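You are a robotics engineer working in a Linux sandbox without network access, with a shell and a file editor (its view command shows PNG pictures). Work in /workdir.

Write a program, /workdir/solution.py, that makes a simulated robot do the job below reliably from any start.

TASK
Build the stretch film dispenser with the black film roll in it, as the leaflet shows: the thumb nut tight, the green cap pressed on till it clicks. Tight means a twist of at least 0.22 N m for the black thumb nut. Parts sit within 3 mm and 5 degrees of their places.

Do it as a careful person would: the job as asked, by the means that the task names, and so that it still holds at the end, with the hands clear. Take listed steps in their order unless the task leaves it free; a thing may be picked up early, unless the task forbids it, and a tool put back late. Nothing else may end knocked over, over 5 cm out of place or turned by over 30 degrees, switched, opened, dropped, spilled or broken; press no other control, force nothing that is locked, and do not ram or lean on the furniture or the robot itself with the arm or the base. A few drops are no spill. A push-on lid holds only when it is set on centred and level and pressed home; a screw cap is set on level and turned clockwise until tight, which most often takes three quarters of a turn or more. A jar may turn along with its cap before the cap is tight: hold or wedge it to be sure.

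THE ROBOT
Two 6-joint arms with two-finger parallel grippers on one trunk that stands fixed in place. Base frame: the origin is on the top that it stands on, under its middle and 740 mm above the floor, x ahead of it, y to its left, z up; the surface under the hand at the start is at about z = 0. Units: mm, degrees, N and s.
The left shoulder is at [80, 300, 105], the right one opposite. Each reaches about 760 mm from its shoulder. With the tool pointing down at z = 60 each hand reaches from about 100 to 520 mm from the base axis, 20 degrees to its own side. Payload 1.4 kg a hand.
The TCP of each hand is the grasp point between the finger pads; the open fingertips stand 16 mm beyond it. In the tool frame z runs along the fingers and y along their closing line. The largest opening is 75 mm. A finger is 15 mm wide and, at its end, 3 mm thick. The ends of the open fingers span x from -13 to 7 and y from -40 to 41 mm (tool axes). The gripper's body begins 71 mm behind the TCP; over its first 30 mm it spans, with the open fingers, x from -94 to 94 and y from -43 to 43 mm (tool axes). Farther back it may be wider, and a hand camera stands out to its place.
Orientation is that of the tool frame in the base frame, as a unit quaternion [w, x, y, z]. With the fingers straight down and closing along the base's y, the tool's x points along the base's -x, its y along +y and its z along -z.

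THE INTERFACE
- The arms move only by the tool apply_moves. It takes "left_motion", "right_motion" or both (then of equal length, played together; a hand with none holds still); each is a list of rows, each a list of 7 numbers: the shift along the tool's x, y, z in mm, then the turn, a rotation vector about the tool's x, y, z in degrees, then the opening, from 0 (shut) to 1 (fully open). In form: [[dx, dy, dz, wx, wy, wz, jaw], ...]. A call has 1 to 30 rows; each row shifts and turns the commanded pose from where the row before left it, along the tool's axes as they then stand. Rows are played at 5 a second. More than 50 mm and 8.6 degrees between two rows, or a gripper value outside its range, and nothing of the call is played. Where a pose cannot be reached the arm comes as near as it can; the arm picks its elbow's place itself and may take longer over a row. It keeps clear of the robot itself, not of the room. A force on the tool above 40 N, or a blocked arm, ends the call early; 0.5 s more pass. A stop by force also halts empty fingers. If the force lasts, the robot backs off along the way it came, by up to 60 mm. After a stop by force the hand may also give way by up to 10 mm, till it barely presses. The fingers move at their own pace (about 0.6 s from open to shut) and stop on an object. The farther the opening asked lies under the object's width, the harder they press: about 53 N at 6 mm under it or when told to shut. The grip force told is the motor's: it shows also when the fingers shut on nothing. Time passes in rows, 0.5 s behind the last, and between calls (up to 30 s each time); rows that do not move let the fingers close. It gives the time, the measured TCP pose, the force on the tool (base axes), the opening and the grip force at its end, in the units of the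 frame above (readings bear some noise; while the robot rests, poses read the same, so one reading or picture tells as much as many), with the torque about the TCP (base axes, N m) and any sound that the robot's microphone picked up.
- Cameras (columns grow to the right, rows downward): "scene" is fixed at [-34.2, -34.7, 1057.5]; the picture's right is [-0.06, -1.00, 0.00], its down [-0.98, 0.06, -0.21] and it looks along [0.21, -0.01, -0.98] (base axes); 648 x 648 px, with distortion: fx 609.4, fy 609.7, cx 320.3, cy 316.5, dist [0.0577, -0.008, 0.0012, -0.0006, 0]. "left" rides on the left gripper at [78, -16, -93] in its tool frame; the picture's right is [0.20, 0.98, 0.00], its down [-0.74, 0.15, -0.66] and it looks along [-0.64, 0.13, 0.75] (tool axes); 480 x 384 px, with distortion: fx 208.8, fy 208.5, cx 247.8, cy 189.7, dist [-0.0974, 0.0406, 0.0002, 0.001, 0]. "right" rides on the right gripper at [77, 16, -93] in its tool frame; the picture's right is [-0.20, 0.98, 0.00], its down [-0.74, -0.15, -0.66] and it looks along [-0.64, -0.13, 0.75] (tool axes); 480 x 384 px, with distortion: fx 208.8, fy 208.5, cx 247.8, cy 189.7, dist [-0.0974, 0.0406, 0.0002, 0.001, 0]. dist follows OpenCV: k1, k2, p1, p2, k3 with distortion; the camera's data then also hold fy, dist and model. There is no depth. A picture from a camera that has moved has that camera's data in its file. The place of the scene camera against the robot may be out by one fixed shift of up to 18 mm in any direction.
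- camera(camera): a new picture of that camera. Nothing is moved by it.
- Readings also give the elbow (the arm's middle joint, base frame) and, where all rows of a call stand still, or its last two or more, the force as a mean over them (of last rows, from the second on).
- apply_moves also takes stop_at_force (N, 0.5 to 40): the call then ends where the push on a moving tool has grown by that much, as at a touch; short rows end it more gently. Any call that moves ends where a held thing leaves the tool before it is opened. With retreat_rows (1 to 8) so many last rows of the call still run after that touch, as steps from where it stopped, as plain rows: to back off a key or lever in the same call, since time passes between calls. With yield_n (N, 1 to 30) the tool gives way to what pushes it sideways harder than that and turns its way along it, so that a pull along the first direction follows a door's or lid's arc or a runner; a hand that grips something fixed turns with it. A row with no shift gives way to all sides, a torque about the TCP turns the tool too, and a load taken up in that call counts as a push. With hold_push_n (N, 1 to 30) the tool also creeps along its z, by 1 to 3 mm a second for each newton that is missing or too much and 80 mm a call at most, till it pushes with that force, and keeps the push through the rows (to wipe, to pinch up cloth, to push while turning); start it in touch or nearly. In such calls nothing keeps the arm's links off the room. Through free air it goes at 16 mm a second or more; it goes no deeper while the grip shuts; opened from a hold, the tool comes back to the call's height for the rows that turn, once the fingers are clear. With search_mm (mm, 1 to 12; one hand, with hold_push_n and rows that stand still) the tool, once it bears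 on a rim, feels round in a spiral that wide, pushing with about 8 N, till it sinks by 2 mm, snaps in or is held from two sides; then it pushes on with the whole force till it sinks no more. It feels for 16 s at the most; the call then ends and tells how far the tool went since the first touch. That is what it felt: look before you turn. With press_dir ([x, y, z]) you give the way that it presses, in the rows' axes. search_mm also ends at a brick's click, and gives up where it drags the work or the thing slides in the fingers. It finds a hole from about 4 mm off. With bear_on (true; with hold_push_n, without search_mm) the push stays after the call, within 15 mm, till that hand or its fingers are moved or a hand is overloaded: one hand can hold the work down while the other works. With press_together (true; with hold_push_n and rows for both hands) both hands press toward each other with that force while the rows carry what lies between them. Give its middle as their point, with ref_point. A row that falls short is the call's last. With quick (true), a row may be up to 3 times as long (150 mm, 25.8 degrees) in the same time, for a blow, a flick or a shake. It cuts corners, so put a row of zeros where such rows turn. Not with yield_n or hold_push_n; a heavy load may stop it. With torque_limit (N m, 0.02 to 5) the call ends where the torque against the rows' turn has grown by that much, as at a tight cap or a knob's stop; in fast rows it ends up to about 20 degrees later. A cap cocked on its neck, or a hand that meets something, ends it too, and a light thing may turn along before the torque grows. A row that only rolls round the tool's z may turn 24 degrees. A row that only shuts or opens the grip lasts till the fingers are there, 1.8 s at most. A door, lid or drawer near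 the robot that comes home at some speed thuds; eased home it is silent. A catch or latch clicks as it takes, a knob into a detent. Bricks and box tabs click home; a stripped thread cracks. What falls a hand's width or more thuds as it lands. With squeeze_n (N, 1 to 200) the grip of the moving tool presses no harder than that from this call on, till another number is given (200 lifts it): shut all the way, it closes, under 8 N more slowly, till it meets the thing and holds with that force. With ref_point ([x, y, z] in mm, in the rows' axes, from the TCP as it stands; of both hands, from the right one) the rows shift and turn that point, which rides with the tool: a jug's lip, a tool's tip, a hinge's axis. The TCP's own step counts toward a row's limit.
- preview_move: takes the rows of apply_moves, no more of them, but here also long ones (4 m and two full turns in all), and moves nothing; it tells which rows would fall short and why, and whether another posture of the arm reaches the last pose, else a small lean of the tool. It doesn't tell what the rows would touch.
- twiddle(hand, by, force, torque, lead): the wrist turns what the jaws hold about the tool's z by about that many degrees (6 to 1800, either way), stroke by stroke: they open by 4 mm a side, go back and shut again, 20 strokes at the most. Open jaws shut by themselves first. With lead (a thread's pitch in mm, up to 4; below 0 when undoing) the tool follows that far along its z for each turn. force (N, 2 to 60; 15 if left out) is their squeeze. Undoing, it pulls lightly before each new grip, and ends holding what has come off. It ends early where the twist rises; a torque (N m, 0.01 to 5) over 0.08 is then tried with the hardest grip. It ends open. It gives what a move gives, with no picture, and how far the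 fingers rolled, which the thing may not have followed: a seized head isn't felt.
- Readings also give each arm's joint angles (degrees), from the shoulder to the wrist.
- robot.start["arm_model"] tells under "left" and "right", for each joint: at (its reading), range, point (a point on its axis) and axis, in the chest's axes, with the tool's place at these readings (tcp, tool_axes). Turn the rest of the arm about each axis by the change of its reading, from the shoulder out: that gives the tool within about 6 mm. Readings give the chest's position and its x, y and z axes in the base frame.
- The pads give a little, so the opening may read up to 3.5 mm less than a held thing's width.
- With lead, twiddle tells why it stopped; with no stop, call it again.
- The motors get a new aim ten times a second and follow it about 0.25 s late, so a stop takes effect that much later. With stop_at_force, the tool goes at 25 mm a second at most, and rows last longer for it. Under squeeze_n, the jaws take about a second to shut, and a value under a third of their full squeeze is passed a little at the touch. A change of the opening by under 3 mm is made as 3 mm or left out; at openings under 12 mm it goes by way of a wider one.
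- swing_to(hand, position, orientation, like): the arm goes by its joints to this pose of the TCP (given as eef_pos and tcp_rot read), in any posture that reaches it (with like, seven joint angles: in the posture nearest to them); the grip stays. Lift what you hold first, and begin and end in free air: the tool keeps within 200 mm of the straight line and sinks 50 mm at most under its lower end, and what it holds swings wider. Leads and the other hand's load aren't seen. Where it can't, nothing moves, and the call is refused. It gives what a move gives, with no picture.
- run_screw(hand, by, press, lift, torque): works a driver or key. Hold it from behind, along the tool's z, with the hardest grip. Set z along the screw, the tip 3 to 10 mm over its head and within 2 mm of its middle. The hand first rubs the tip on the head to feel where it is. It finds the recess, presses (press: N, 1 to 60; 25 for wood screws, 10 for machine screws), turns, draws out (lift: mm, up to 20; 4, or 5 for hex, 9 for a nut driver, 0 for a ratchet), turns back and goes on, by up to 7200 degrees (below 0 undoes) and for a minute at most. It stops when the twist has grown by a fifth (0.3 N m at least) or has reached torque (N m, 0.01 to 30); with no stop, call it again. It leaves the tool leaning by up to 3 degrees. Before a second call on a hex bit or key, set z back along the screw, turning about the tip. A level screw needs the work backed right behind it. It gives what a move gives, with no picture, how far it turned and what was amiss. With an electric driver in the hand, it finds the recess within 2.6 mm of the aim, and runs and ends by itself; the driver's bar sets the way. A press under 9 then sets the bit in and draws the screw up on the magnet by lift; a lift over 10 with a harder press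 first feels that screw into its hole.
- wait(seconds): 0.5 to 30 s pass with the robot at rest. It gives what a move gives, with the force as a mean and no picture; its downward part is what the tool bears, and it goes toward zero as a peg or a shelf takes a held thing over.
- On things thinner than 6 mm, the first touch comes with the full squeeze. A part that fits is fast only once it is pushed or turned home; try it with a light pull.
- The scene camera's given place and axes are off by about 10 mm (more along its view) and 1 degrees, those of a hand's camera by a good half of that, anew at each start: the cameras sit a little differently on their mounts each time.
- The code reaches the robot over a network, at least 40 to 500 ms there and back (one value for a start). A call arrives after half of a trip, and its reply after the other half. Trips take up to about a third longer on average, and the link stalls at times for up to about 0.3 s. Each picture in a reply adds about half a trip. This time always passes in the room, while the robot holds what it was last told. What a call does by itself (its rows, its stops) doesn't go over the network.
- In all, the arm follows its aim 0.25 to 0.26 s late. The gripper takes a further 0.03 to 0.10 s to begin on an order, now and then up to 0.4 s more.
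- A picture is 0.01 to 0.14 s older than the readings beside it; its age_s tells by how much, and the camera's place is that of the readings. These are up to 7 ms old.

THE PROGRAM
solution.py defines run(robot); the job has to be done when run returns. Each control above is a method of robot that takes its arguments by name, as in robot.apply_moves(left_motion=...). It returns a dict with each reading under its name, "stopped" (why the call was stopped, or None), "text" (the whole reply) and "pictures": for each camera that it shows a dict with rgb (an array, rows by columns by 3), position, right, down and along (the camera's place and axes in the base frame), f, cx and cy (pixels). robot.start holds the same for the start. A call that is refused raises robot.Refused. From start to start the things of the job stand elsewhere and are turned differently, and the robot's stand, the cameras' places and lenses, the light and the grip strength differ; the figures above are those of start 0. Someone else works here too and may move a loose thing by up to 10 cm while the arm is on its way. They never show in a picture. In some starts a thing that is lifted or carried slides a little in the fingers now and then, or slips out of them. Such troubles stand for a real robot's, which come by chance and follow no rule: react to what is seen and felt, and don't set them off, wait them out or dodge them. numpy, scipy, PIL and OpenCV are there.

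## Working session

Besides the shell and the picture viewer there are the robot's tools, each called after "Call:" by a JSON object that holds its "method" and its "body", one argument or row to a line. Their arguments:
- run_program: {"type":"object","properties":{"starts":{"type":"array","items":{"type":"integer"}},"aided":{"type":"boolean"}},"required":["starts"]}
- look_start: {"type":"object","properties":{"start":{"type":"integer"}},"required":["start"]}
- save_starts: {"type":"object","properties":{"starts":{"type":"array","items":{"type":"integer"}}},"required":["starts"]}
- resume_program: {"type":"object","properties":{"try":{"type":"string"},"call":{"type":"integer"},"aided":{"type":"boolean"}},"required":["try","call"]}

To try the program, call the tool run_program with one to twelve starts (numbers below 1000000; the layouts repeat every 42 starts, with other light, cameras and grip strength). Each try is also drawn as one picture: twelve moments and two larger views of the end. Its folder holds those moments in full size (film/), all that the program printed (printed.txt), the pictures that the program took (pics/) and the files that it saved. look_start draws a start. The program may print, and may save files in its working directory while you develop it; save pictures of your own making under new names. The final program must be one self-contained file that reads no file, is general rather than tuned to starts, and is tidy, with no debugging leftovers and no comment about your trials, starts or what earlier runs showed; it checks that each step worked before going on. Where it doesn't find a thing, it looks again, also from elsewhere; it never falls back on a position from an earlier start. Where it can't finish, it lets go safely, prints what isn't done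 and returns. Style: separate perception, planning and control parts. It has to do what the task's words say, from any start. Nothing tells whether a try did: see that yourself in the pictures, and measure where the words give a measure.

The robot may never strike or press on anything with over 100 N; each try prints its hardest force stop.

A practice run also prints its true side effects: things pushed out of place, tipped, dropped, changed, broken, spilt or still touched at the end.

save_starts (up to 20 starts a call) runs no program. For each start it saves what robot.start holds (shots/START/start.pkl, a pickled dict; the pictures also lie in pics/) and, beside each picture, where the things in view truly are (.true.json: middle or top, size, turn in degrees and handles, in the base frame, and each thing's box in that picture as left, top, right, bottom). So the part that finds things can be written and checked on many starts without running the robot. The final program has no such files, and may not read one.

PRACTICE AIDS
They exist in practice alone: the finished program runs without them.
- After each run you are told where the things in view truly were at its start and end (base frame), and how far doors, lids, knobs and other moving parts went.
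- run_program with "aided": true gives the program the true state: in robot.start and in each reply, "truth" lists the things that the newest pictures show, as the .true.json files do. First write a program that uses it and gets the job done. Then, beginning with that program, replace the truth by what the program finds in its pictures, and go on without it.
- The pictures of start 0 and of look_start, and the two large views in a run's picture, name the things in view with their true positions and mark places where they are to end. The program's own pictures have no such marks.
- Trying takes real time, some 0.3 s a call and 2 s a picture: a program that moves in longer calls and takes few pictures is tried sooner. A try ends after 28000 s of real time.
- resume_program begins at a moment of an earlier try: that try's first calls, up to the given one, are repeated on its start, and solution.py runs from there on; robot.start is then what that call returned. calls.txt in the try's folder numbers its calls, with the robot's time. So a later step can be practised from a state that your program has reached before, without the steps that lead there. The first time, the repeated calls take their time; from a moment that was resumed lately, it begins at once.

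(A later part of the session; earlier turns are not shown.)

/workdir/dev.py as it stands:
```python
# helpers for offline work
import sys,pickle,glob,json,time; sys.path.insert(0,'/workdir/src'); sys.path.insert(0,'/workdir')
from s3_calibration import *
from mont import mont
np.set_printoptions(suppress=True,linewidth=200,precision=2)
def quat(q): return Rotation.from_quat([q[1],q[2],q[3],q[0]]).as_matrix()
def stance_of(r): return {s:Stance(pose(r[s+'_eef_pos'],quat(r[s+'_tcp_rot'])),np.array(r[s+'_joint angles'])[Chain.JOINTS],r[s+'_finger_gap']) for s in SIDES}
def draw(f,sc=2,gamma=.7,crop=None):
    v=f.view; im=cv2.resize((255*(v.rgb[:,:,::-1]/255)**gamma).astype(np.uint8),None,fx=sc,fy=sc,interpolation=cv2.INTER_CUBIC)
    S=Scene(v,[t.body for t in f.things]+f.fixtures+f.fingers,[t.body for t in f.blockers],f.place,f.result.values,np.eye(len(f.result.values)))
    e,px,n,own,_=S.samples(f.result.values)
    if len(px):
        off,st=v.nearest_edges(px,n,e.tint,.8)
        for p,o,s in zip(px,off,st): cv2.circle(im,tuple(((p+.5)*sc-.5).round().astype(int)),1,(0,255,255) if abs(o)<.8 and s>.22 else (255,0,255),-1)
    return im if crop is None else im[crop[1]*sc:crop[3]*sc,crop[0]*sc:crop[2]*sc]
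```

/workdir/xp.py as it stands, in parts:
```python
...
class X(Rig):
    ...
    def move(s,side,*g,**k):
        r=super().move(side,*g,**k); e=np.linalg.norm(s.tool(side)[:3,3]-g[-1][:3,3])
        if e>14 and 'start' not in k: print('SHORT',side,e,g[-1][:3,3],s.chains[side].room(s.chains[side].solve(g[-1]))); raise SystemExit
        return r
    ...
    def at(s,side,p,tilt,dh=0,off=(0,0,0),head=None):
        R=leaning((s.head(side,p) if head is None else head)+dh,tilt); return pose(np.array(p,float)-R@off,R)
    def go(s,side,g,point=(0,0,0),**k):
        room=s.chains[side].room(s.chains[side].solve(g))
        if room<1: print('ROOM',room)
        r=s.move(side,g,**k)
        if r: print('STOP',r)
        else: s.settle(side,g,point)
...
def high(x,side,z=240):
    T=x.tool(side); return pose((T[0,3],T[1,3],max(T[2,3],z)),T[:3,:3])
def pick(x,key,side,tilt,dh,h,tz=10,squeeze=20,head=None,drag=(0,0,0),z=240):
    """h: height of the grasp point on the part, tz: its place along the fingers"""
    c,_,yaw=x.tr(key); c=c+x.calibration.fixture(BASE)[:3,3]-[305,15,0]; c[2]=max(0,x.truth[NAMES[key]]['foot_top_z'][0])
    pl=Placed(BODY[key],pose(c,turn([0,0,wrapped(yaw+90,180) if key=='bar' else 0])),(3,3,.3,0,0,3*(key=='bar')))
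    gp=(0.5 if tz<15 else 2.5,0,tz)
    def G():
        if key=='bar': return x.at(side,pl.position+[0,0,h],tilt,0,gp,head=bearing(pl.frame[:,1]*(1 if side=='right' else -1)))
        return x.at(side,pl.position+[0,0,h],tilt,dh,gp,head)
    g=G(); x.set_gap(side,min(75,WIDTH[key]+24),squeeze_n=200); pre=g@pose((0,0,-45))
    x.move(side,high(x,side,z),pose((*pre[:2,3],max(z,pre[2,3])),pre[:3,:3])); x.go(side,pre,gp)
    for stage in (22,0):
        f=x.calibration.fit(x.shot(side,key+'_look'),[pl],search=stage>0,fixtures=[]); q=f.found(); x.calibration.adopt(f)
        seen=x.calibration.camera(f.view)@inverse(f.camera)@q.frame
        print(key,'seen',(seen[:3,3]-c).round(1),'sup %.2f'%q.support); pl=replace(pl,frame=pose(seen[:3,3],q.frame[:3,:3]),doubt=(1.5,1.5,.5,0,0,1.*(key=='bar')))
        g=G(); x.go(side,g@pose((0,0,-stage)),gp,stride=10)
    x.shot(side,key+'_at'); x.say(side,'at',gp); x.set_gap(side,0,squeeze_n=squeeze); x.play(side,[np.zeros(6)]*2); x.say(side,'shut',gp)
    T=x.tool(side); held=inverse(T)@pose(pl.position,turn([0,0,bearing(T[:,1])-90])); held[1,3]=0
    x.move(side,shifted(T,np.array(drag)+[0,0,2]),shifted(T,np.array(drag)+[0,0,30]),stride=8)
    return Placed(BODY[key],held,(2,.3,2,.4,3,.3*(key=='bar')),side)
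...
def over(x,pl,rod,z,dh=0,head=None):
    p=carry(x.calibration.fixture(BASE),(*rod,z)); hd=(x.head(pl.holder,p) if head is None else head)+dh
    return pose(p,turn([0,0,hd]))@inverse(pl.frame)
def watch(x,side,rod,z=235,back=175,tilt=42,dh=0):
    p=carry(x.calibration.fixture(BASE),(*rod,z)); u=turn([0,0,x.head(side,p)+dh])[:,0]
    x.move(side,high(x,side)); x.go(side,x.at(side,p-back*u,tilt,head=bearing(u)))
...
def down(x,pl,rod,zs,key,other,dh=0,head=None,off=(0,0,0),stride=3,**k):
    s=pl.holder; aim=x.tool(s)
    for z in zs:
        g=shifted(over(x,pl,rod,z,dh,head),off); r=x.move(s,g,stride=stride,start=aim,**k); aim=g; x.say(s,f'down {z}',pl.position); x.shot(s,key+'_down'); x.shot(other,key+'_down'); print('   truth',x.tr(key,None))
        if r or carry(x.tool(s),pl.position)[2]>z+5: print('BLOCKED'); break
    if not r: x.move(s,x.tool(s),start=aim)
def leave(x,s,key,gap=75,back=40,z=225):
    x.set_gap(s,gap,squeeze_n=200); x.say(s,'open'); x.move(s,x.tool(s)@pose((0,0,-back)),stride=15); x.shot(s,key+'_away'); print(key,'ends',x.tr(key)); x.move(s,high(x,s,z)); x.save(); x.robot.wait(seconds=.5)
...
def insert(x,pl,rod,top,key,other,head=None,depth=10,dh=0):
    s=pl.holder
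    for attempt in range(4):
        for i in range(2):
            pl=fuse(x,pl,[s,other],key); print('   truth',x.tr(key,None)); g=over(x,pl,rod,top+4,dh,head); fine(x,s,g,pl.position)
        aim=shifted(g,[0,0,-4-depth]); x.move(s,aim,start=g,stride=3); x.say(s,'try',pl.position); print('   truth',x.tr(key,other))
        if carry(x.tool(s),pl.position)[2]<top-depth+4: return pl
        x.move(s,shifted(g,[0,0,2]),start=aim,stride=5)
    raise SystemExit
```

```bash
cd /workdir; sed -i "s/^SEAT=.*/SEAT=dict(cork=(SPINDLE,18),yellow=(SPINDLE,28),roll=(SPINDLE,38),red=(SPINDLE,125),roller=(POST,38),bar=((0,0),161),collar=(SPINDLE,171),nut=(SPINDLE,183),cap=(POST,171))/; s/if carry(x.tool(s),pl.position)\[2\]<top-depth+4: return pl/if carry(x.tool(s),pl.position)[2]<top-2.5: return pl/; s/x.move(side,high(x,side,z),pose((\*pre\[:2,3\],max(z,pre\[2,3\])),pre\[:3,:3\]))/x.move(side,high(x,side,z),x.at(side,(*pre[:2,3],max(z,pre[2,3])),35))/" xp.py; cp runs/016_start0/cal.pkl cal_b.pkl
cat > solution.py <<'E'
import sys; sys.path.insert(0,'/workdir')
from xp import *
def run(robot):
    x=X(robot,'/workdir/cal_b.pkl'); s,o='right','left'
    pl=pick(x,'bar',s,32,0,5,tz=12,squeeze=200,z=225)
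    x.move(s,high(x,s,120),x.at(s,(300,-130,235),35,30)); x.go(s,over(x,pl,(0,0),206,head=90)); watch(x,o,(0,0),z=250,back=200,dh=25)
    pl=insert(x,pl,(0,0),196,'bar',o,head=90)
    pl=insert(x,pl,(0,0),180,'bar',o,head=90,depth=10)
    down(x,pl,(0,0),(160,),'bar',o,head=90); leave(x,s,'bar',gap=50,z=215)
    x.move(s,x.at(s,(250,-60,235),35))
    pl=pick(x,'collar',s,22,-25,6,tz=16,squeeze=200,z=200)
    x.move(s,high(x,s,100),x.at(s,(200,-40,230),30)); x.go(s,over(x,pl,SPINDLE,206)); watch(x,o,SPINDLE)
    pl=insert(x,pl,SPINDLE,196,'collar',o)
    down(x,pl,SPINDLE,(173,),'collar',o); leave(x,s,'collar',gap=45,z=215)
E
```

```text
(no output)
```

Call:
{"method": "resume_program", "body": {
  "try": "016_start0",
  "call": 355,
  "aided": true
}}

```text
start 0: the program ran to its end; ended at 464 s after 107 calls; force stops 0; side effects: film bridge is still touched; picture: runs/017_start0/film.png
truly, at the start (base frame, mm): cork brake disc middle [169.0, -22.0, 5.0], turned 90.0 degrees; yellow core plug middle [457.0, 14.0, 14.0], turned 161.0 degrees; black film roll middle [224.0, 171.0, 53.0], turned 63.0 degrees; red core plug middle [495.0, -272.0, 18.0], turned -116.0 degrees; white guide roller middle [388.0, -245.0, 69.0], turned -90.0 degrees; bridge bar middle [334.0, -193.0, 23.0], turned -91.0 degrees; brass collar middle [68.0, -56.0, 6.0], turned 101.0 degrees; black thumb nut middle [195.0, 4.0, 11.0], turned -48.0 degrees; green end cap middle [389.0, 57.0, 9.0], turned 179.0 degrees; amber shade middle [395.0, 290.0, 43.0], turned 90.0 degrees; amber shade middle [445.0, 370.0, 43.0], turned 90.0 degrees; amber shade middle [345.0, 370.0, 43.0], turned 90.0 degrees; silver knob middle [280.0, 300.0, 9.0], turned 90.0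 degrees; silver knob middle [260.0, 370.0, 9.0], turned 90.0 degrees; brass sleeve middle [435.0, 485.0, 15.0], turned 90.0 degrees; brass sleeve middle [435.0, 570.0, 15.0], turned 90.0 degrees
truly, at the end (base frame, mm): cork brake disc middle [305.0, 58.0, 23.0], turned 97.0 degrees; yellow core plug middle [306.0, 57.0, 42.0], turned 152.0 degrees; black film roll middle [306.0, 57.0, 90.0], turned 16.0 degrees; red core plug middle [305.0, 58.0, 143.0], turned -99.0 degrees; white guide roller middle [306.0, -28.0, 99.0], turned -51.0 degrees; bridge bar middle [305.0, -14.0, 195.0], turned -90.0 degrees; brass collar middle [68.0, -56.0, 6.0], turned 101.0 degrees; black thumb nut middle [188.0, -2.0, 10.0], turned -52.0 degrees; green end cap middle [389.0, 57.0, 9.0], turned 179.0 degrees; dispenser base middle [305.0, 15.0, 98.0], turned -90.0 degrees; silver knob middle [280.0, 300.0, 9.0], turned 90.0 degrees; leaflet middle [635.0, 56.0, 133.0], turned -82.0 degrees; amber shade middle [395.0, 290.0, 43.0], turned 90.0 degrees; silver knob middle [260.0, 370.0, 9.0], turned 90.0 degrees; amber shade middle [345.0, 370.0, 43.0], turned 90.0 degrees; amber shade middle [445.0, 370.0, 43.0], turned 90.0 degrees
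., 205.]), 1, -90.0)
   fine 6 [0.7 2.6 2.5]
try t 412.6 [310.1  17.6 201.4] F [ 1.8  1.9 10. ] T [0.33, 0.07, -0.06] gap 27.4 52.6
   truth (array([308.,  14., 203.]), 3, -90.0)
   right moved [ 1.1 -0.2  5.2  0.1  1.2 -0.1] sup [0.32 0.79 0.  ] in base [  2.36   2.89 209.52] axis [0.  0.2] yaw 89.8
   left moved [-1.4  0.  -0.2  0.1 -0.4  0. ] sup [0.29 0.77 0.98] in base [  1.25   1.47 207.37] axis [0.3 0.1] yaw 89.9
   truth (array([308.,  14., 204.]), 4, -90.0)
   fine 6 [-0.2  0.1 -0.4]
   right moved [ 5.1 -0.  -0.6  1.1 -0.1 -0.2] sup [0.23 0.66 0.  ] in base [  2.01   5.77 201.82] axis [ 0.9 -0.8] yaw 89.7
   left moved [ 2.8  0.  -1.  -0.2 -0.  -0.1] sup [0.35 0.81 0.98] in base [ -0.12   8.06 198.05] axis [ 0.9 -0.4] yaw 89.8
   truth (array([307.,  13., 198.]), 4, -90.0)
   fine 6 [-1.2 -2.9 -1.7]
try t 429.4 [307.8  14.3 193.9] F [0.  1.8 9.4] T [0.52, 0.04, 0.0] gap 27.4 52.9
   truth (array([305.,   3., 194.]), 8, -89.0)
   right moved [ 5.5  0.5  1.8  1.7 -0.4  0. ] sup [0.4  0.77 0.  ] in base [ -2.72   2.04 199.7 ] axis [1.9 0.6] yaw 90.5
   left moved [ 0.7  0.  -0.1 -0.1  0.3  0. ] sup [0.34 0.81 1.  ] in base [ -2.5    2.18 197.19] axis [2.  1.2] yaw 90.5
   truth (array([304.,   1., 195.]), 6, -89.0)
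   fine 6 [-0.3 -3.  -2.4]
   right moved [ 5.3 -0.4  5.4 -1.5 -0.   0. ] sup [0.44 0.7  0.  ] in base [  0.09   2.5  204.02] axis [-1.   0.6] yaw 90.0
   left moved [ 3.4  0.1 -1.3 -0.2  0.3 -0.1] sup [0.4  0.79 1.  ] in base [ -0.37   6.21 201.47] axis [-1.2  1.1] yaw 89.9
   truth (array([305.,  -5., 194.]), 7, -89.0)
   fine 6 [ 0.8  0.1 -1.1]
try t 447.2 [309.   16.8 195.9] F [1.2 0.1 5.6] T [-0.17, 0.05, -0.01] gap 27.4 52.9
   truth (array([307., -11., 188.]), 9, -89.0)
   right moved [ 9.2 -0.4 -0.4 -0.7  1.3 -0. ] sup [0.43 0.62 0.  ] in base [  1.8    9.07 202.25] axis [-1.1  1. ] yaw 90.0
   left moved [-2.1  0.1 -0.8 -0.2 -0.1 -0. ] sup [0.55 0.8  1.  ] in base [  0.47   7.36 200.54] axis [-1.2  0.9] yaw 90.0
   truth (array([307., -11., 194.]), 8, -89.0)
   fine 6 [1.6 0.3 0.6]
   right moved [-0.5 -0.1  1.6 -1.1  0.8  0.1] sup [0.31 0.66 0.  ] in base [  0.35  -1.22 202.62] axis [-1.1  0.8] yaw 90.3
   left moved [-2.7  0.  -0.   0.1 -0.5  0. ] sup [0.38 0.77 1.  ] in base [  0.02  -3.3  201.97] axis [-1.   0.3] yaw 90.3
   truth (array([306., -18., 193.]), 9, -89.0)
   fine 4 [-0.3  0.1  1. ]
try t 462.3 [308.1  16.5 196.9] F [1.5 1.  4.9] T [-0.16, 0.04, -0.02] gap 27.4 53.3
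   truth (array([305., -14., 188.]), 10, -90.0)
```

```bash
cd /workdir; head -n 24 runs/017_start0/printed.txt; grep wait runs/017_start0/calls.txt
```

```text
bar seen [-3.1 -0.9 -0.8] sup 0.96
bar seen [-3.2 -0.1 -0.8] sup 0.91
at t 383.2 [ 333.1 -192.5   20.9] F [ 1.7  0.  -1.1] T [-0.05, 0.01, 0.0] gap 51.8 0.0
shut t 386.0 [ 333.1 -191.9   21.4] F [0.8 0.  1.1] T [0.04, -0.01, 0.02] gap 27.4 52.3
   right moved [-2.9  0.3  0.1  0.9 -0.1 -0. ] sup [0.31 0.83 0.  ] in base [  0.23  -3.23 206.52] axis [1.2 0.2] yaw 90.5
   left moved [-0.7  0.1 -0.9  0.1  0.1  0. ] sup [0.38 0.78 0.98] in base [ -0.38  -3.1  204.97] axis [1.3 0.3] yaw 90.3
   truth (array([307.,  17., 210.]), 1, -90.0)
   fine 5 [-0.1 -0.1  0.4]
   right moved [ 6.  -0.5  5.5 -0.5 -5.1 -0.1] sup [0.29 0.78 0.  ] in base [  1.39   5.14 206.06] axis [-0.7 -5.1] yaw 90.1
   left moved [ 2.7  0.  -1.1 -0.1  0.6 -0. ] sup [0.38 0.81 1.  ] in base [  0.49   8.7  204.84] axis [-0.8 -4.5] yaw 90.0
   truth (array([307.,  19., 205.]), 1, -90.0)
   fine 6 [0.7 2.6 2.5]
try t 412.6 [310.1  17.6 201.4] F [ 1.8  1.9 10. ] T [0.33, 0.07, -0.06] gap 27.4 52.6
   truth (array([308.,  14., 203.]), 3, -90.0)
   right moved [ 1.1 -0.2  5.2  0.1  1.2 -0.1] sup [0.32 0.79 0.  ] in base [  2.36   2.89 209.52] axis [0.  0.2] yaw 89.8
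   left moved [-1.4  0.  -0.2  0.1 -0.4  0. ] sup [0.29 0.77 0.98] in base [  1.25   1.47 207.37] axis [0.3 0.1] yaw 89.9
   truth (array([308.,  14., 204.]), 4, -90.0)
   fine 6 [-0.2  0.1 -0.4]
   right moved [ 5.1 -0.  -0.6  1.1 -0.1 -0.2] sup [0.23 0.66 0.  ] in base [  2.01   5.77 201.82] axis [ 0.9 -0.8] yaw 89.7
   left moved [ 2.8  0.  -1.  -0.2 -0.  -0.1] sup [0.35 0.81 0.98] in base [ -0.12   8.06 198.05] axis [ 0.9 -0.4] yaw 89.8
   truth (array([307.,  13., 198.]), 4, -90.0)
   fine 6 [-1.2 -2.9 -1.7]
try t 429.4 [307.8  14.3 193.9] F [0.  1.8 9.4] T [0.52, 0.04, 0.0] gap 27.4 52.9
   truth (array([305.,   3., 194.]), 8, -89.0)
104 105.8 s wait
174 178.8 s wait
233 239.3 s wait
297 307.2 s wait
355 365.9 s wait
```

```bash
cd /workdir; ls; ls runs; wc -l src/*.py *.py; cat src/s0_geometry.py
```

```text
__pycache__
bundle.py
cal0.pkl
cal_a.pkl
cal_b.pkl
cal_boot.pkl
dev.py
dims.py
lib.py
mont.py
pics
runs
shots
solution.py
src
st2.py
start0
stats.py
t1.py
t2.py
t3.py
t4.py
t5.py
t6.py
t7.py
t8.py
t9.py
u1.py
u2.py
u3.py
v
vis.py
xp.py
003_start2
004_start0
005_start0
006_start0
007_start0
008_start0
009_start0
010_start0
011_start0
012_start0
013_start0
014_start0
015_start0
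016_start0
017_start0
  157 src/s0_geometry.py
  215 src/s1_models.py
  188 src/s2_vision.py
  173 src/s3_calibration.py
   82 src/s6_control.py
   43 bundle.py
   15 dev.py
   46 dims.py
   62 lib.py
   17 mont.py
   14 solution.py
   21 st2.py
   12 stats.py
   10 t1.py
   10 t2.py
   62 t3.py
   14 t4.py
   59 t5.py
   15 t6.py
   13 t7.py
   11 t8.py
   59 t9.py
   16 u1.py
   10 u2.py
   13 u3.py
   46 vis.py
  143 xp.py
 1526 total
"""Builds the stretch film dispenser with two arms.

Parts: geometry, knowledge (sizes of the kit and the hand), perception, planning, control, the job.
Poses are 4 x 4 matrices in the base frame; lengths are in mm and angles in degrees.
"""
from collections import namedtuple
from dataclasses import dataclass, field, replace

import cv2
import numpy as np
from scipy import ndimage
from scipy.linalg import block_diag
from scipy.spatial.transform import Rotation

# ======================================================================================
# Geometry
# ======================================================================================

UP = np.array([0.0, 0.0, 1.0])


def unit(v):
    v = np.asarray(v, float)
    return v / (np.linalg.norm(v, axis=-1, keepdims=True) + 1e-12)


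def turn(rotvec):
    """Rotation matrix of a rotation vector."""
    return cv2.Rodrigues(np.radians(np.asarray(rotvec, float)))[0]


def rotvec(rotation):
    return Rotation.from_matrix(rotation).as_rotvec(degrees=True)


def pose(position=(0, 0, 0), rotation=None):
    result = np.eye(4)
    result[:3, 3] = position
    if rotation is not None:
        result[:3, :3] = rotation
    return result


def twist(v):
    """Pose of a shift v[:3] and a rotation vector v[3:]."""
    return pose(v[:3], turn(v[3:]))


def untwist(frame):
    return np.r_[frame[:3, 3], rotvec(frame[:3, :3])]


def inverse(frame):
    return pose(-frame[:3, :3].T @ frame[:3, 3], frame[:3, :3].T)


def carry(frame, points):
    """Points given in a frame, expressed in that frame's parent."""
    return np.asarray(points, float) @ frame[:3, :3].T + frame[:3, 3]


def shifted(frame, shift):
    return pose(shift) @ frame


def turned_about(frame, point, rotation):
    """The frame after a rotation vector is applied about a point, both in the base frame."""
    matrix = turn(rotation)
    return pose(point - matrix @ point, matrix) @ frame


def between(start, goal, share):
    rotation = turn(share * rotvec(goal[:3, :3] @ start[:3, :3].T)) @ start[:3, :3]
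    return pose(start[:3, 3] + share * (goal[:3, 3] - start[:3, 3]), rotation)


def leaning(heading, tilt):
    """Tool axes with a level closing line and the fingers leaning from straight down toward a heading."""
    return turn([0, 0, heading]) @ turn([0, -tilt, 0]) @ np.diag([-1.0, 1.0, -1.0])


def bearing(v):
    return float(np.degrees(np.arctan2(v[1], v[0])))


def angle_between(a, b):
    return float(np.degrees(np.arccos(np.clip(unit(a) @ unit(b), -1, 1))))


def wrapped(angle, period=360.0):
    return (angle + period / 2) % period - period / 2


def rotation_onto(a, b):
    """Shortest rotation vector that takes direction a onto direction b."""
    return unit(np.cross(a, b)) * angle_between(a, b)


class Chain:
    """Kinematics of one arm."""

    JOINTS = [0, 1, 3, 4, 5, 6]

    def __init__(self, start, side):
        model = start["arm_model"][side]
        chest = np.array(start["chest position"], float)
        self.rest = np.array(model["at"], float)[self.JOINTS]
        self.limits = np.array(model["range"], float)[self.JOINTS]
        self.points = np.array(model["point"], float)[self.JOINTS] + chest
        self.axes = unit(np.array(model["axis"], float)[self.JOINTS])
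        self.tool = pose(chest + model["tcp"], Rotation.from_matrix(np.array(model["tool_axes"]).T).as_matrix())
        self.foot = self.points[0]

    def forward(self, joints):
        """The tool's pose, and a point and the axis of every joint."""
        rotation, shift, points, axes = np.eye(3), np.zeros(3), [], []
        for point, axis, change in zip(self.points, self.axes, joints - self.rest):
            points.append(rotation @ point + shift)
            axes.append(rotation @ axis)
            rotation = rotation @ turn(axis * change)
            shift = points[-1] - rotation @ point
        return pose(shift, rotation) @ self.tool, np.array(points), np.array(axes)

    def solve(self, goal):
        """Joint angles for a tool pose with the elbow up, or None if it is too far away."""
        joints = self._estimate(goal)
        if joints is None:
            return None
        for _ in range(12):
            tool, points, axes = self.forward(joints)
            spin = np.degrees(cv2.Rodrigues(goal[:3, :3] @ tool[:3, :3].T)[0].ravel())
            error = np.r_[goal[:3, 3] - tool[:3, 3], 3 * spin]
            if np.abs(error).max() < 0.2:
                return wrapped(joints)
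            jacobian = np.vstack([np.radians(np.cross(axes, tool[:3, 3] - points)).T, 3 * axes.T])
            step = np.linalg.solve(jacobian.T @ jacobian + 0.01 * np.eye(6), jacobian.T @ error)
            joints = joints + step * min(1.0, 25 / np.abs(step).max())
        return None

    def _estimate(self, goal):
        """A first guess at the joint angles: the rest posture, swung toward the goal."""
        if np.linalg.norm(goal[:3, 3] - self.points[1]) > 800:
            return None
        wrist = carry(goal, (-44, 0, -166))
        heading = bearing(wrist - self.foot)
        local = turn([0, 0, -heading]) @ goal[:3, :3]
        pitch = np.degrees(np.arctan2(local[0, 2], -local[2, 2]))
        sway = np.degrees(np.arcsin(np.clip(local[1, 2], -1, 1)))
        roll = np.degrees(np.arctan2(local[1, 0], local[1, 1]))
        hand = np.sign(self.axes[0, 2])
        return np.array([hand * heading, 10, 90, 80 - pitch, 90 - hand * sway, hand * roll])

    def room(self, joints):
        """How far the joint that is nearest to an end of its range is from it."""
        if joints is None:
            return -90.0
        return float(np.minimum(joints - self.limits[:, 0], self.limits[:, 1] - joints).min())
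```

```bash
cd /workdir; cat src/s1_models.py
```

```text
from s0_geometry import *  # BUILD: drop

# ======================================================================================
# Knowledge: the shapes of the kit and of the hand
# ======================================================================================

# Samples on the edges of a body: place, direction, a direction toward the body's inside, the way in
# which the colour changes on going inside (zeros: any way), and how much each sample counts.
Edges = namedtuple("Edges", "points along inward tint weight")

ANY = (0.0, 0.0, 0.0)
DARKER = (-0.58, -0.58, -0.58)
REDDER = (1.0, 0.0, 0.0)
BLUER = (0.0, 0.0, 1.0)


def edges_of(points, along, inward, tint=ANY, weight=1.0):
    points = np.asarray(points, float)
    spread = [np.broadcast_to(np.asarray(v, float), points.shape) for v in (along, inward, tint)]
    return Edges(points, *spread, np.broadcast_to(np.asarray(weight, float), len(points)))


def joined(groups):
    return Edges(*(np.concatenate(column) for column in zip(*groups)))


def line_edges(a, b, step, inward, tint=ANY, weight=1.0):
    a, b = np.asarray(a, float), np.asarray(b, float)
    count = max(1, round(np.linalg.norm(b - a) / step))
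    return edges_of(a + np.outer((np.arange(count) + 0.5) / count, b - a), unit(b - a), inward, tint, weight)


@dataclass(frozen=True)
class Round:
    """An upright cylinder. top, side and foot weigh its upper rim, its outline and its lower rim."""

    radius: float
    low: float
    high: float
    centre: tuple = (0.0, 0.0)
    top: float = 1.0
    side: float = 1.0
    foot: float = 1.0
    tint: tuple = ANY

    def distance(self, points):
        radial = np.hypot(points[..., 0] - self.centre[0], points[..., 1] - self.centre[1]) - self.radius
        axial = np.maximum(self.low - points[..., 2], points[..., 2] - self.high)
        return np.hypot(np.maximum(radial, 0), np.maximum(axial, 0)) + np.minimum(np.maximum(radial, axial), 0)

    def span(self, eye, rays, grow):
        """Where the lines eye + s * rays enter and leave the solid, grown by some mm."""
        offset = eye[:2] - self.centre
        a = (rays[:, :2] ** 2).sum(1) + 1e-12
        b = rays[:, :2] @ offset
        root = b * b - a * (offset @ offset - (self.radius + grow) ** 2)
        half = np.sqrt(np.maximum(root, 0))
        enter, leave = slab_span(eye[2], rays[:, 2], self.low - grow, self.high + grow)
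        return np.maximum(enter, (-b - half) / a), np.where(root > 0, np.minimum(leave, (half - b) / a), -np.inf)

    def edges(self, eye, step):
        offset = eye[:2] - self.centre
        facing = np.arctan2(offset[1], offset[0])
        graze = np.arccos(min(self.radius / (np.linalg.norm(offset) + 1e-9), 1.0))
        count = int(np.clip(2 * np.pi * self.radius / step, 10, 48))
        angles = facing + 2 * np.pi * (np.arange(count) + 0.5) / count
        out = np.c_[np.cos(angles), np.sin(angles), np.zeros(count)]
        rim = self.radius * out + (*self.centre, 0)
        along = np.cross(UP, out)
        groups = [edges_of(rim + self.high * UP, along, -out, self.tint, self.top),
                  edges_of(rim + self.low * UP, along, -out, self.tint, self.foot)]
        for angle in (facing - graze, facing + graze):
            out = np.array([np.cos(angle), np.sin(angle), 0.0])
            foot = self.radius * out + (*self.centre, 0)
            groups.append(line_edges(foot + self.low * UP, foot + self.high * UP, step, -out, self.tint, self.side))
        return joined(groups)


@dataclass(frozen=True)
class Block:
    """An upright box with half sizes along x and y. top and foot weigh its upper and lower edges."""

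    half: tuple
    low: float
    high: float
    centre: tuple = (0.0, 0.0)
    top: float = 1.0
    foot: float = 0.0
    tint: tuple = ANY
    bevel: float = 0.0

    def distance(self, points):
        middle = (*self.centre, (self.low + self.high) / 2)
        beyond = np.abs(points - middle) - (*self.half, (self.high - self.low) / 2)
        return np.linalg.norm(np.maximum(beyond, 0), axis=-1) + np.minimum(beyond.max(-1), 0)

    def span(self, eye, rays, grow):
        bounds = [(c - h, c + h) for c, h in zip(self.centre, self.half)] + [(self.low, self.high)]
        grow -= self.bevel
        spans = [slab_span(eye[k], rays[:, k], low - grow, high + grow) for k, (low, high) in enumerate(bounds)]
        return np.max([s[0] for s in spans], axis=0), np.min([s[1] for s in spans], axis=0)

    def edges(self, eye, step):
        corners = np.array([(1, 1), (-1, 1), (-1, -1), (1, -1)]) * self.half + self.centre
        groups = []
        for a, b in zip(corners, np.roll(corners, -1, axis=0)):
            inward = np.cross(UP, unit((*(b - a), 0)))
            beyond, above = (eye - (*a, 0)) @ inward, eye[2] - self.high
            facing = unit(beyond * UP - above * inward if beyond > 0 < above else UP - inward)
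            upper = self.high * UP + self.bevel * (inward - UP + facing)
            for shift, weight in ((upper, self.top), (self.low * UP, self.foot)):
                groups.append(line_edges((*a, 0) + shift, (*b, 0) + shift, step, inward, self.tint, weight))
        return joined(groups)


def slab_span(start, slope, low, high):
    slope = np.where(np.abs(slope) < 1e-9, 1e-9, slope)
    first, second = (low - start) / slope, (high - start) / slope
    return np.minimum(first, second), np.maximum(first, second)


@dataclass(frozen=True)
class Body:
    """A rigid thing: solids, and marks (flat rims, such as the mouths of holes) that only show."""

    name: str
    solids: tuple
    marks: tuple = ()

    @property
    def height(self):
        return max(solid.high for solid in self.solids)

    def distance(self, points):
        return np.min([solid.distance(points) for solid in self.solids], axis=0)

    def hides(self, eye, points, grow):
        """Which points lie behind this body as seen from the eye, all in the body's frame."""
        hidden = np.zeros(len(points), bool)
        for solid in self.solids:
            enter, leave = solid.span(eye, points - eye, grow)
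            hidden |= (enter < leave) & (enter < 1) & (leave > 0)
        return hidden

    def edges(self, eye, step):
        found = joined([item.edges(eye, step) for item in self.solids + self.marks])
        keep = (found.weight > 0) & ~self.hides(eye, found.points, -0.15)
        return Edges(*(column[keep] for column in found))


def mouth(radius, height, centre=(0.0, 0.0), tint=DARKER, weight=1.0):
    return Round(radius, height, height, centre, top=weight, side=0, foot=0, tint=tint)


# The base's own y runs from the post to the spindle.
SPINDLE, POST = (0.0, 43.0), (0.0, -43.0)
SPINDLE_TOP, POST_TOP = 196.0, 180.0
BASE = Body("dispenser base", (
    Block((54.5, 95), 0, 16.7, tint=BLUER, bevel=1.7),
    Round(3.85, 18, SPINDLE_TOP, SPINDLE, top=0.5, foot=0.5),
    Round(3.85, 37, POST_TOP, POST, top=0.5, foot=0),
    Round(8.6, 18, 37, POST, top=0.5, side=0.5, foot=0.5)))
BOARD = Body("wooden board", (Block((85.3, 75.3), 0, 7.1, tint=REDDER),))


class Fingers:
    """The two fingers at one opening, in the tool's frame."""

    OUTER = np.array([(6.45, 3.23, 14), (6.45, 7.5, -10), (6.55, 18.9, -38), (6.7, 22.1, -46)])
    INNER = np.array([(-7.4, 0.25, 14), (-16.7, 0.26, 4), (-28.8, 1.0, -10), (-56.5, 2.9, -40)])
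    TIP = np.array([(6.9, 0.7, 16), (6.9, 1.7, 16)])
    HULLS = (np.array([(6.5, 0, 16), (6.5, 3, 16), (-5.5, 0, 16), (-5.5, 3, 16), (6.5, 0, -10), (6.5, 7.5, -10),
                       (-29, 1, -10), (-29, 7.5, -10)]),
             np.array([(6.5, 0, -10), (6.5, 7.5, -10), (-29, 1, -10), (-29, 7.5, -10), (6.5, 1, -64), (6.5, 33, -64),
                       (-78, 3, -64), (-78, 24, -64)]))

    def __init__(self, gap):
        self.gap = gap

    def placed(self, points, side):
        return (points + (0, self.gap / 2, 0)) * (1, side, 1)

    def hides(self, eye, points, grow):
        return np.zeros(len(points), bool)

    def edges(self, eye, step):
        groups = []
        for side in (1, -1):
            outlines = [(self.OUTER, (0, -side, 0)), (self.TIP, (0, 0, -1))]
            if self.gap / 2 - side * eye[1] > 15:
                outlines.append((self.INNER, (0, side, 0)))
            for outline, inward in outlines:
                corners = self.placed(outline, side)
                groups += [line_edges(a, b, step, inward, DARKER) for a, b in zip(corners, corners[1:])]
        return joined(groups)

    def hulls(self):
        slides = np.array([(x, y, z) for x in (6, -94) for y in (-72, 72) for z in (-63, -78)], float)
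        return [self.placed(hull, side) for hull in self.HULLS for side in (1, -1)] + [slides]


GREENER = (-0.7, 0.15, -0.7)
HOLE = 4.5
CORK = Body("cork brake disc", (Round(27, 0, 10, foot=0.5),), (mouth(HOLE, 10),))
YELLOW = Body("yellow core plug", (Round(29, 0, 9, foot=0.5), Round(18, 9, 21, top=0, foot=0.5),
                                   Round(16, 21, 28, side=0, foot=0)), (mouth(HOLE, 28),))
ROLL = Body("black film roll", (Round(28, 2.5, 102.5, foot=0.5), Round(22.3, 0, 105, side=0, foot=0)),
            (mouth(19, 105),))
RED = Body("red core plug", (Round(29, 19, 28), Round(18, 7, 19, top=0, foot=0),
                             Round(16, 0, 7, top=0, side=0, foot=0.5), Round(11, 28, 36, foot=0.5)), (mouth(HOLE, 36),))
ROLLER = Body("white guide roller", (Round(13, 0, 123, foot=0.5),))
BAR = Body("bridge bar", (Block((14, 62), 0, 10, foot=0.5),), (mouth(5, 10, SPINDLE), mouth(5, 10, POST)))
COLLAR = Body("brass collar", (Round(11, 0, 12, foot=0.5),), (mouth(5, 12),))
NUT = Body("black thumb nut", (Round(19, 7, 20), Round(10, 0, 7, top=0, foot=0.5)), (mouth(4, 20),))
CAP = Body("green end cap", (Round(9, 0, 15, top=0.7, tint=GREENER),))
```

```bash
cd /workdir; cat src/s2_vision.py
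```

```text
from s1_models import *  # BUILD: drop

# ======================================================================================
# Perception: pictures and the fitting of bodies to them
# ======================================================================================


# What is read of one arm: the tool's pose, the joint angles and the opening.
Stance = namedtuple("Stance", "frame joints gap")


class View:
    """One picture, its lens, and the camera's pose as told. Points are in the camera's frame."""

    def __init__(self, name, picture, stance):
        self.name, self.stance = name, stance
        self.rgb = np.asarray(picture["rgb"], np.float32)
        self.size = np.array(self.rgb.shape[1::-1])
        self.focal = np.array([picture["f"], picture.get("fy", picture["f"])], float)
        self.centre = np.array([picture["cx"], picture["cy"]], float)
        self.distortion = np.array(picture.get("dist", np.zeros(5)), float)
        axes = np.column_stack([picture["right"], picture["down"], picture["along"]])
        self.told = pose(picture["position"], Rotation.from_matrix(axes).as_matrix())
        self.covered = np.zeros(self.rgb.shape[:2], np.uint8)

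    def project(self, points):
        depth = np.maximum(points[..., 2], 1e-3)
        x, y = np.clip(points[..., 0] / depth, -2, 2), np.clip(points[..., 1] / depth, -2, 2)
        k1, k2, p1, p2, k3 = self.distortion
        r2 = x * x + y * y
        gain = 1 + r2 * (k1 + r2 * (k2 + r2 * k3))
        bent = np.stack([x * gain + 2 * p1 * x * y + p2 * (r2 + 2 * x * x),
                         y * gain + 2 * p2 * x * y + p1 * (r2 + 2 * y * y)], axis=-1)
        return bent * self.focal + self.centre

    def rays(self, pixels):
        lens = np.array([[self.focal[0], 0, self.centre[0]], [0, self.focal[1], self.centre[1]], [0, 0, 1]])
        flat = cv2.undistortPointsIter(np.asarray(pixels, float).reshape(-1, 1, 2), lens, self.distortion,
                                       None, None, (3, 30, 1e-9)).reshape(-1, 2)
        return np.c_[flat, np.ones(len(flat))]

    def shows(self, pixels, border=3, covered=True):
        """Which pixels lie in the picture and not under the hand's own fingers."""
        inside = ((pixels >= border) & (pixels <= self.size - 1 - border)).all(-1)
        return inside & (self.at(self.covered, pixels) == 0) if covered else inside

    def at(self, image, pixels):
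        index = np.clip(np.rint(pixels), 0, self.size - 1).astype(int)
        return image[index[..., 1], index[..., 0]]

    def cover(self, hulls, border):
        """Marks convex hulls of points as hiding what lies behind them."""
        self.covered[:] = 0
        for hull in hulls:
            pairs = hull[:, None] + np.linspace(0, 1, 5)[:, None, None, None] * (hull[None] - hull[:, None])
            outline = cv2.convexHull(np.rint(self.project(pairs.reshape(-1, 3))).astype(np.int32))
            cv2.fillConvexPoly(self.covered, outline, 1)
        self.covered = cv2.dilate(self.covered, cv2.getStructuringElement(cv2.MORPH_ELLIPSE, (2 * border + 1,) * 2))

    def outline(self, frame, edges):
        """Pixels of a body's edge samples and their normals toward the inside."""
        points = carry(frame, edges.points)
        pixels = self.project(points)
        along = unit(self.project(points + 0.1 * edges.along @ frame[:3, :3].T) - pixels)
        normals = along[..., ::-1] * (1, -1)
        inward = self.project(points + 0.1 * edges.inward @ frame[:3, :3].T) - pixels
        return pixels, normals * np.where((inward * normals).sum(-1) < 0, -1, 1)[..., None]

    def strengths(self, pixels, normals, tints, reach):
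        """Offsets along the normals, and how much of an edge of the wanted tint lies at each."""
        offsets = np.arange(-reach - 1, reach + 1.01, 0.5)
        total = 0
        for aside in (-1.5, -0.5, 0.5, 1.5):
            places = (pixels + aside * normals[:, ::-1] * (1, -1))[:, None] + offsets[:, None] * normals[:, None]
            places = places.astype(np.float32)
            total = total + cv2.remap(self.rgb, places[..., 0], places[..., 1], cv2.INTER_CUBIC,
                                      borderMode=cv2.BORDER_REPLICATE) / 4
        slope = (total[:, 4:] - total[:, :-4] + total[:, 3:-1] - total[:, 1:-3]) / 3
        slope /= 2 * np.sqrt(np.maximum(total.mean(1, keepdims=True), 0) + 10)
        tinted = np.maximum((slope * tints[:, None]).sum(2), 0)
        return offsets[2:-2], np.where(tints.any(1)[:, None], tinted, np.linalg.norm(slope, axis=2))

    def agreement(self, pixels, normals, edges, shifts):
        """How well edge samples meet the picture's edges when they are all shifted alike, for many shifts."""
        smooth = cv2.GaussianBlur(np.sqrt(self.rgb + 10), (0, 0), 1.3)
        slopes = np.stack([cv2.Sobel(smooth, -1, 1, 0), cv2.Sobel(smooth, -1, 0, 1)], axis=-1) / 8
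        total = np.zeros(shifts.shape[:-1])
        for pixel, normal, tint, weight in zip(pixels, normals, edges.tint, edges.weight):
            across = self.at(slopes, pixel + shifts) @ normal
            total += weight * np.clip(across @ tint if tint.any() else np.linalg.norm(across, axis=-1), -0.2, 0.6)
        return total

    def nearest_edges(self, pixels, normals, tints, spread):
        """For each sample, the offset and the strength of the likeliest edge within about spread pixels."""
        offsets, strength = self.strengths(pixels, normals, tints, int(2 * spread + 2))
        left, middle, right = strength[:, :-2], strength[:, 1:-1], strength[:, 2:]
        peaks = middle * ((middle >= left) & (middle >= right))
        best = (np.sqrt(peaks) * np.exp(-0.5 * (offsets[1:-1] / (1.8 * spread)) ** 2)).argmax(1)
        left, middle, right, peak = (a[np.arange(len(best)), best] for a in (left, middle, right, peaks))
        refined = np.clip(0.25 * (right - left) / np.maximum(2 * middle - left - right, 1e-6), -0.5, 0.5)
        return offsets[1:-1][best] + refined, peak


# The fitted values, their covariance and how well they explain the picture;
# per body, the share and the number of samples that met an edge.
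Fit = namedtuple("Fit", "values covariance merit support count")


class Scene:
    """Bodies to be laid on the edges of one picture.

    place(values) gives the poses of the bodies, then of the blockers, in the camera's frame.
    mean and covariance are what is known of the values beforehand.
    """

    SAMPLE_PIXELS = 5.0
    EDGE_NOISE = 0.55
    FAINT_EDGE = 0.45

    def __init__(self, view, bodies, blockers, place, mean, covariance):
        self.view, self.bodies, self.blockers, self.place = view, bodies, blockers, place
        self.mean, self.covariance = mean, covariance
        self.prior = np.linalg.inv(covariance)

    def visible(self, frames, number):
        """The edge samples of one body that nothing hides, and their pixels and normals."""
        view, body, frame = self.view, self.bodies[number], frames[number]
        eye = inverse(frame)[:3, 3]
        edges = body.edges(eye, self.SAMPLE_PIXELS * np.linalg.norm(eye) / view.focal[0])
        pixels, normals = view.outline(frame, edges)
        points = carry(frame, edges.points)
        keep = view.shows(pixels, covered=not isinstance(body, Fingers)) & (points[:, 2] > 20)
        for other, (blocker, place) in enumerate(zip(self.bodies + self.blockers, frames)):
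            if other != number:
                local = inverse(place)
                margin = 1.5 * np.linalg.norm(local[:3, 3]) / view.focal[0]
                keep &= ~blocker.hides(local[:3, 3], carry(local, points), margin)
        return Edges(*(column[keep] for column in edges)), pixels[keep], normals[keep]

    def samples(self, values):
        """All visible samples: their edges, pixels, normals and bodies, and how their pixels follow the values."""
        frames = self.place(values)
        edges, pixels, normals = zip(*(self.visible(frames, number) for number in range(len(self.bodies))))
        owner = np.concatenate([np.full(len(own), number) for number, own in enumerate(pixels)])
        pixels = np.concatenate(pixels)
        moved = np.array([np.concatenate([carry(frame, own.points) for frame, own in zip(self.place(nudged), edges)])
                          for nudged in values + 0.01 * np.eye(len(values))])
        slopes = 100 * (self.view.project(moved) - pixels).transpose(1, 2, 0)
        return joined(edges), pixels, np.concatenate(normals), owner, slopes

    def refine(self, values, spreads=(2.5, 1.5, 1.0, 0.8)):
        """Moves the values till the samples lie on the nearest edges."""
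        information, merit, support, count = self.prior, 0.0, np.zeros(len(self.bodies)), np.zeros(len(self.bodies))
        for spread in spreads:
            edges, pixels, normals, owner, slopes = self.samples(values)
            if len(pixels) == 0:
                break
            offsets, strength = self.view.nearest_edges(pixels, normals, edges.tint, spread)
            jacobian = (slopes * normals[:, :, None]).sum(1)
            trust = edges.weight * np.minimum(strength / self.FAINT_EDGE, 1) ** 2
            step = np.zeros(len(values))
            for scale in (2.0, 1.2, 0.8, 0.6, 0.5):
                weight = trust / (1 + ((offsets - jacobian @ step) / (scale * spread)) ** 2) / self.EDGE_NOISE ** 2
                information = self.prior + jacobian.T @ (jacobian * weight[:, None])
                step = np.linalg.solve(information, jacobian.T @ (weight * offsets) + self.prior @ (self.mean - values))
            values = values + step
            misses = np.abs(offsets - jacobian @ step)
            met = edges.weight * (misses < 0.8) * (strength > self.FAINT_EDGE / 2)
            count = np.bincount(owner, met, len(self.bodies))
            support = count / np.maximum(np.bincount(owner, edges.weight, len(self.bodies)), 1)
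            surprise = (values - self.mean) @ self.prior @ (values - self.mean)
            merit = (trust * np.exp(-2 * misses ** 2) - 0.3 * edges.weight).sum() - 0.3 * surprise
        return Fit(values, np.linalg.inv(information), merit, support, count)

    def search(self, tries=3):
        """Slides the whole outline over the picture, then refines from the best few places."""
        edges, pixels, normals, _, slopes = self.samples(self.mean)
        if len(pixels) < 6:
            return self.refine(self.mean)
        middle = slopes.mean(0)
        doubt = middle @ self.covariance @ middle.T
        reach = np.clip(3 * np.sqrt(np.diag(doubt)), 3, 70).astype(int)
        shifts = np.mgrid[-reach[0]:reach[0] + 1:1.5, -reach[1]:reach[1] + 1:1.5].transpose(1, 2, 0)
        agreement = self.view.agreement(pixels, normals, edges, shifts)
        peaks = np.argwhere(agreement == ndimage.maximum_filter(agreement, 5))
        peaks = sorted(map(tuple, peaks), key=lambda peak: -agreement[peak])[:tries]
        starts = [self.mean + self.covariance @ middle.T @ np.linalg.solve(doubt, shifts[peak]) for peak in peaks]
        return max((self.refine(start, (4.0, 2.5, 1.5, 1.0, 0.8)) for start in starts), key=lambda fit: fit.merit)
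```

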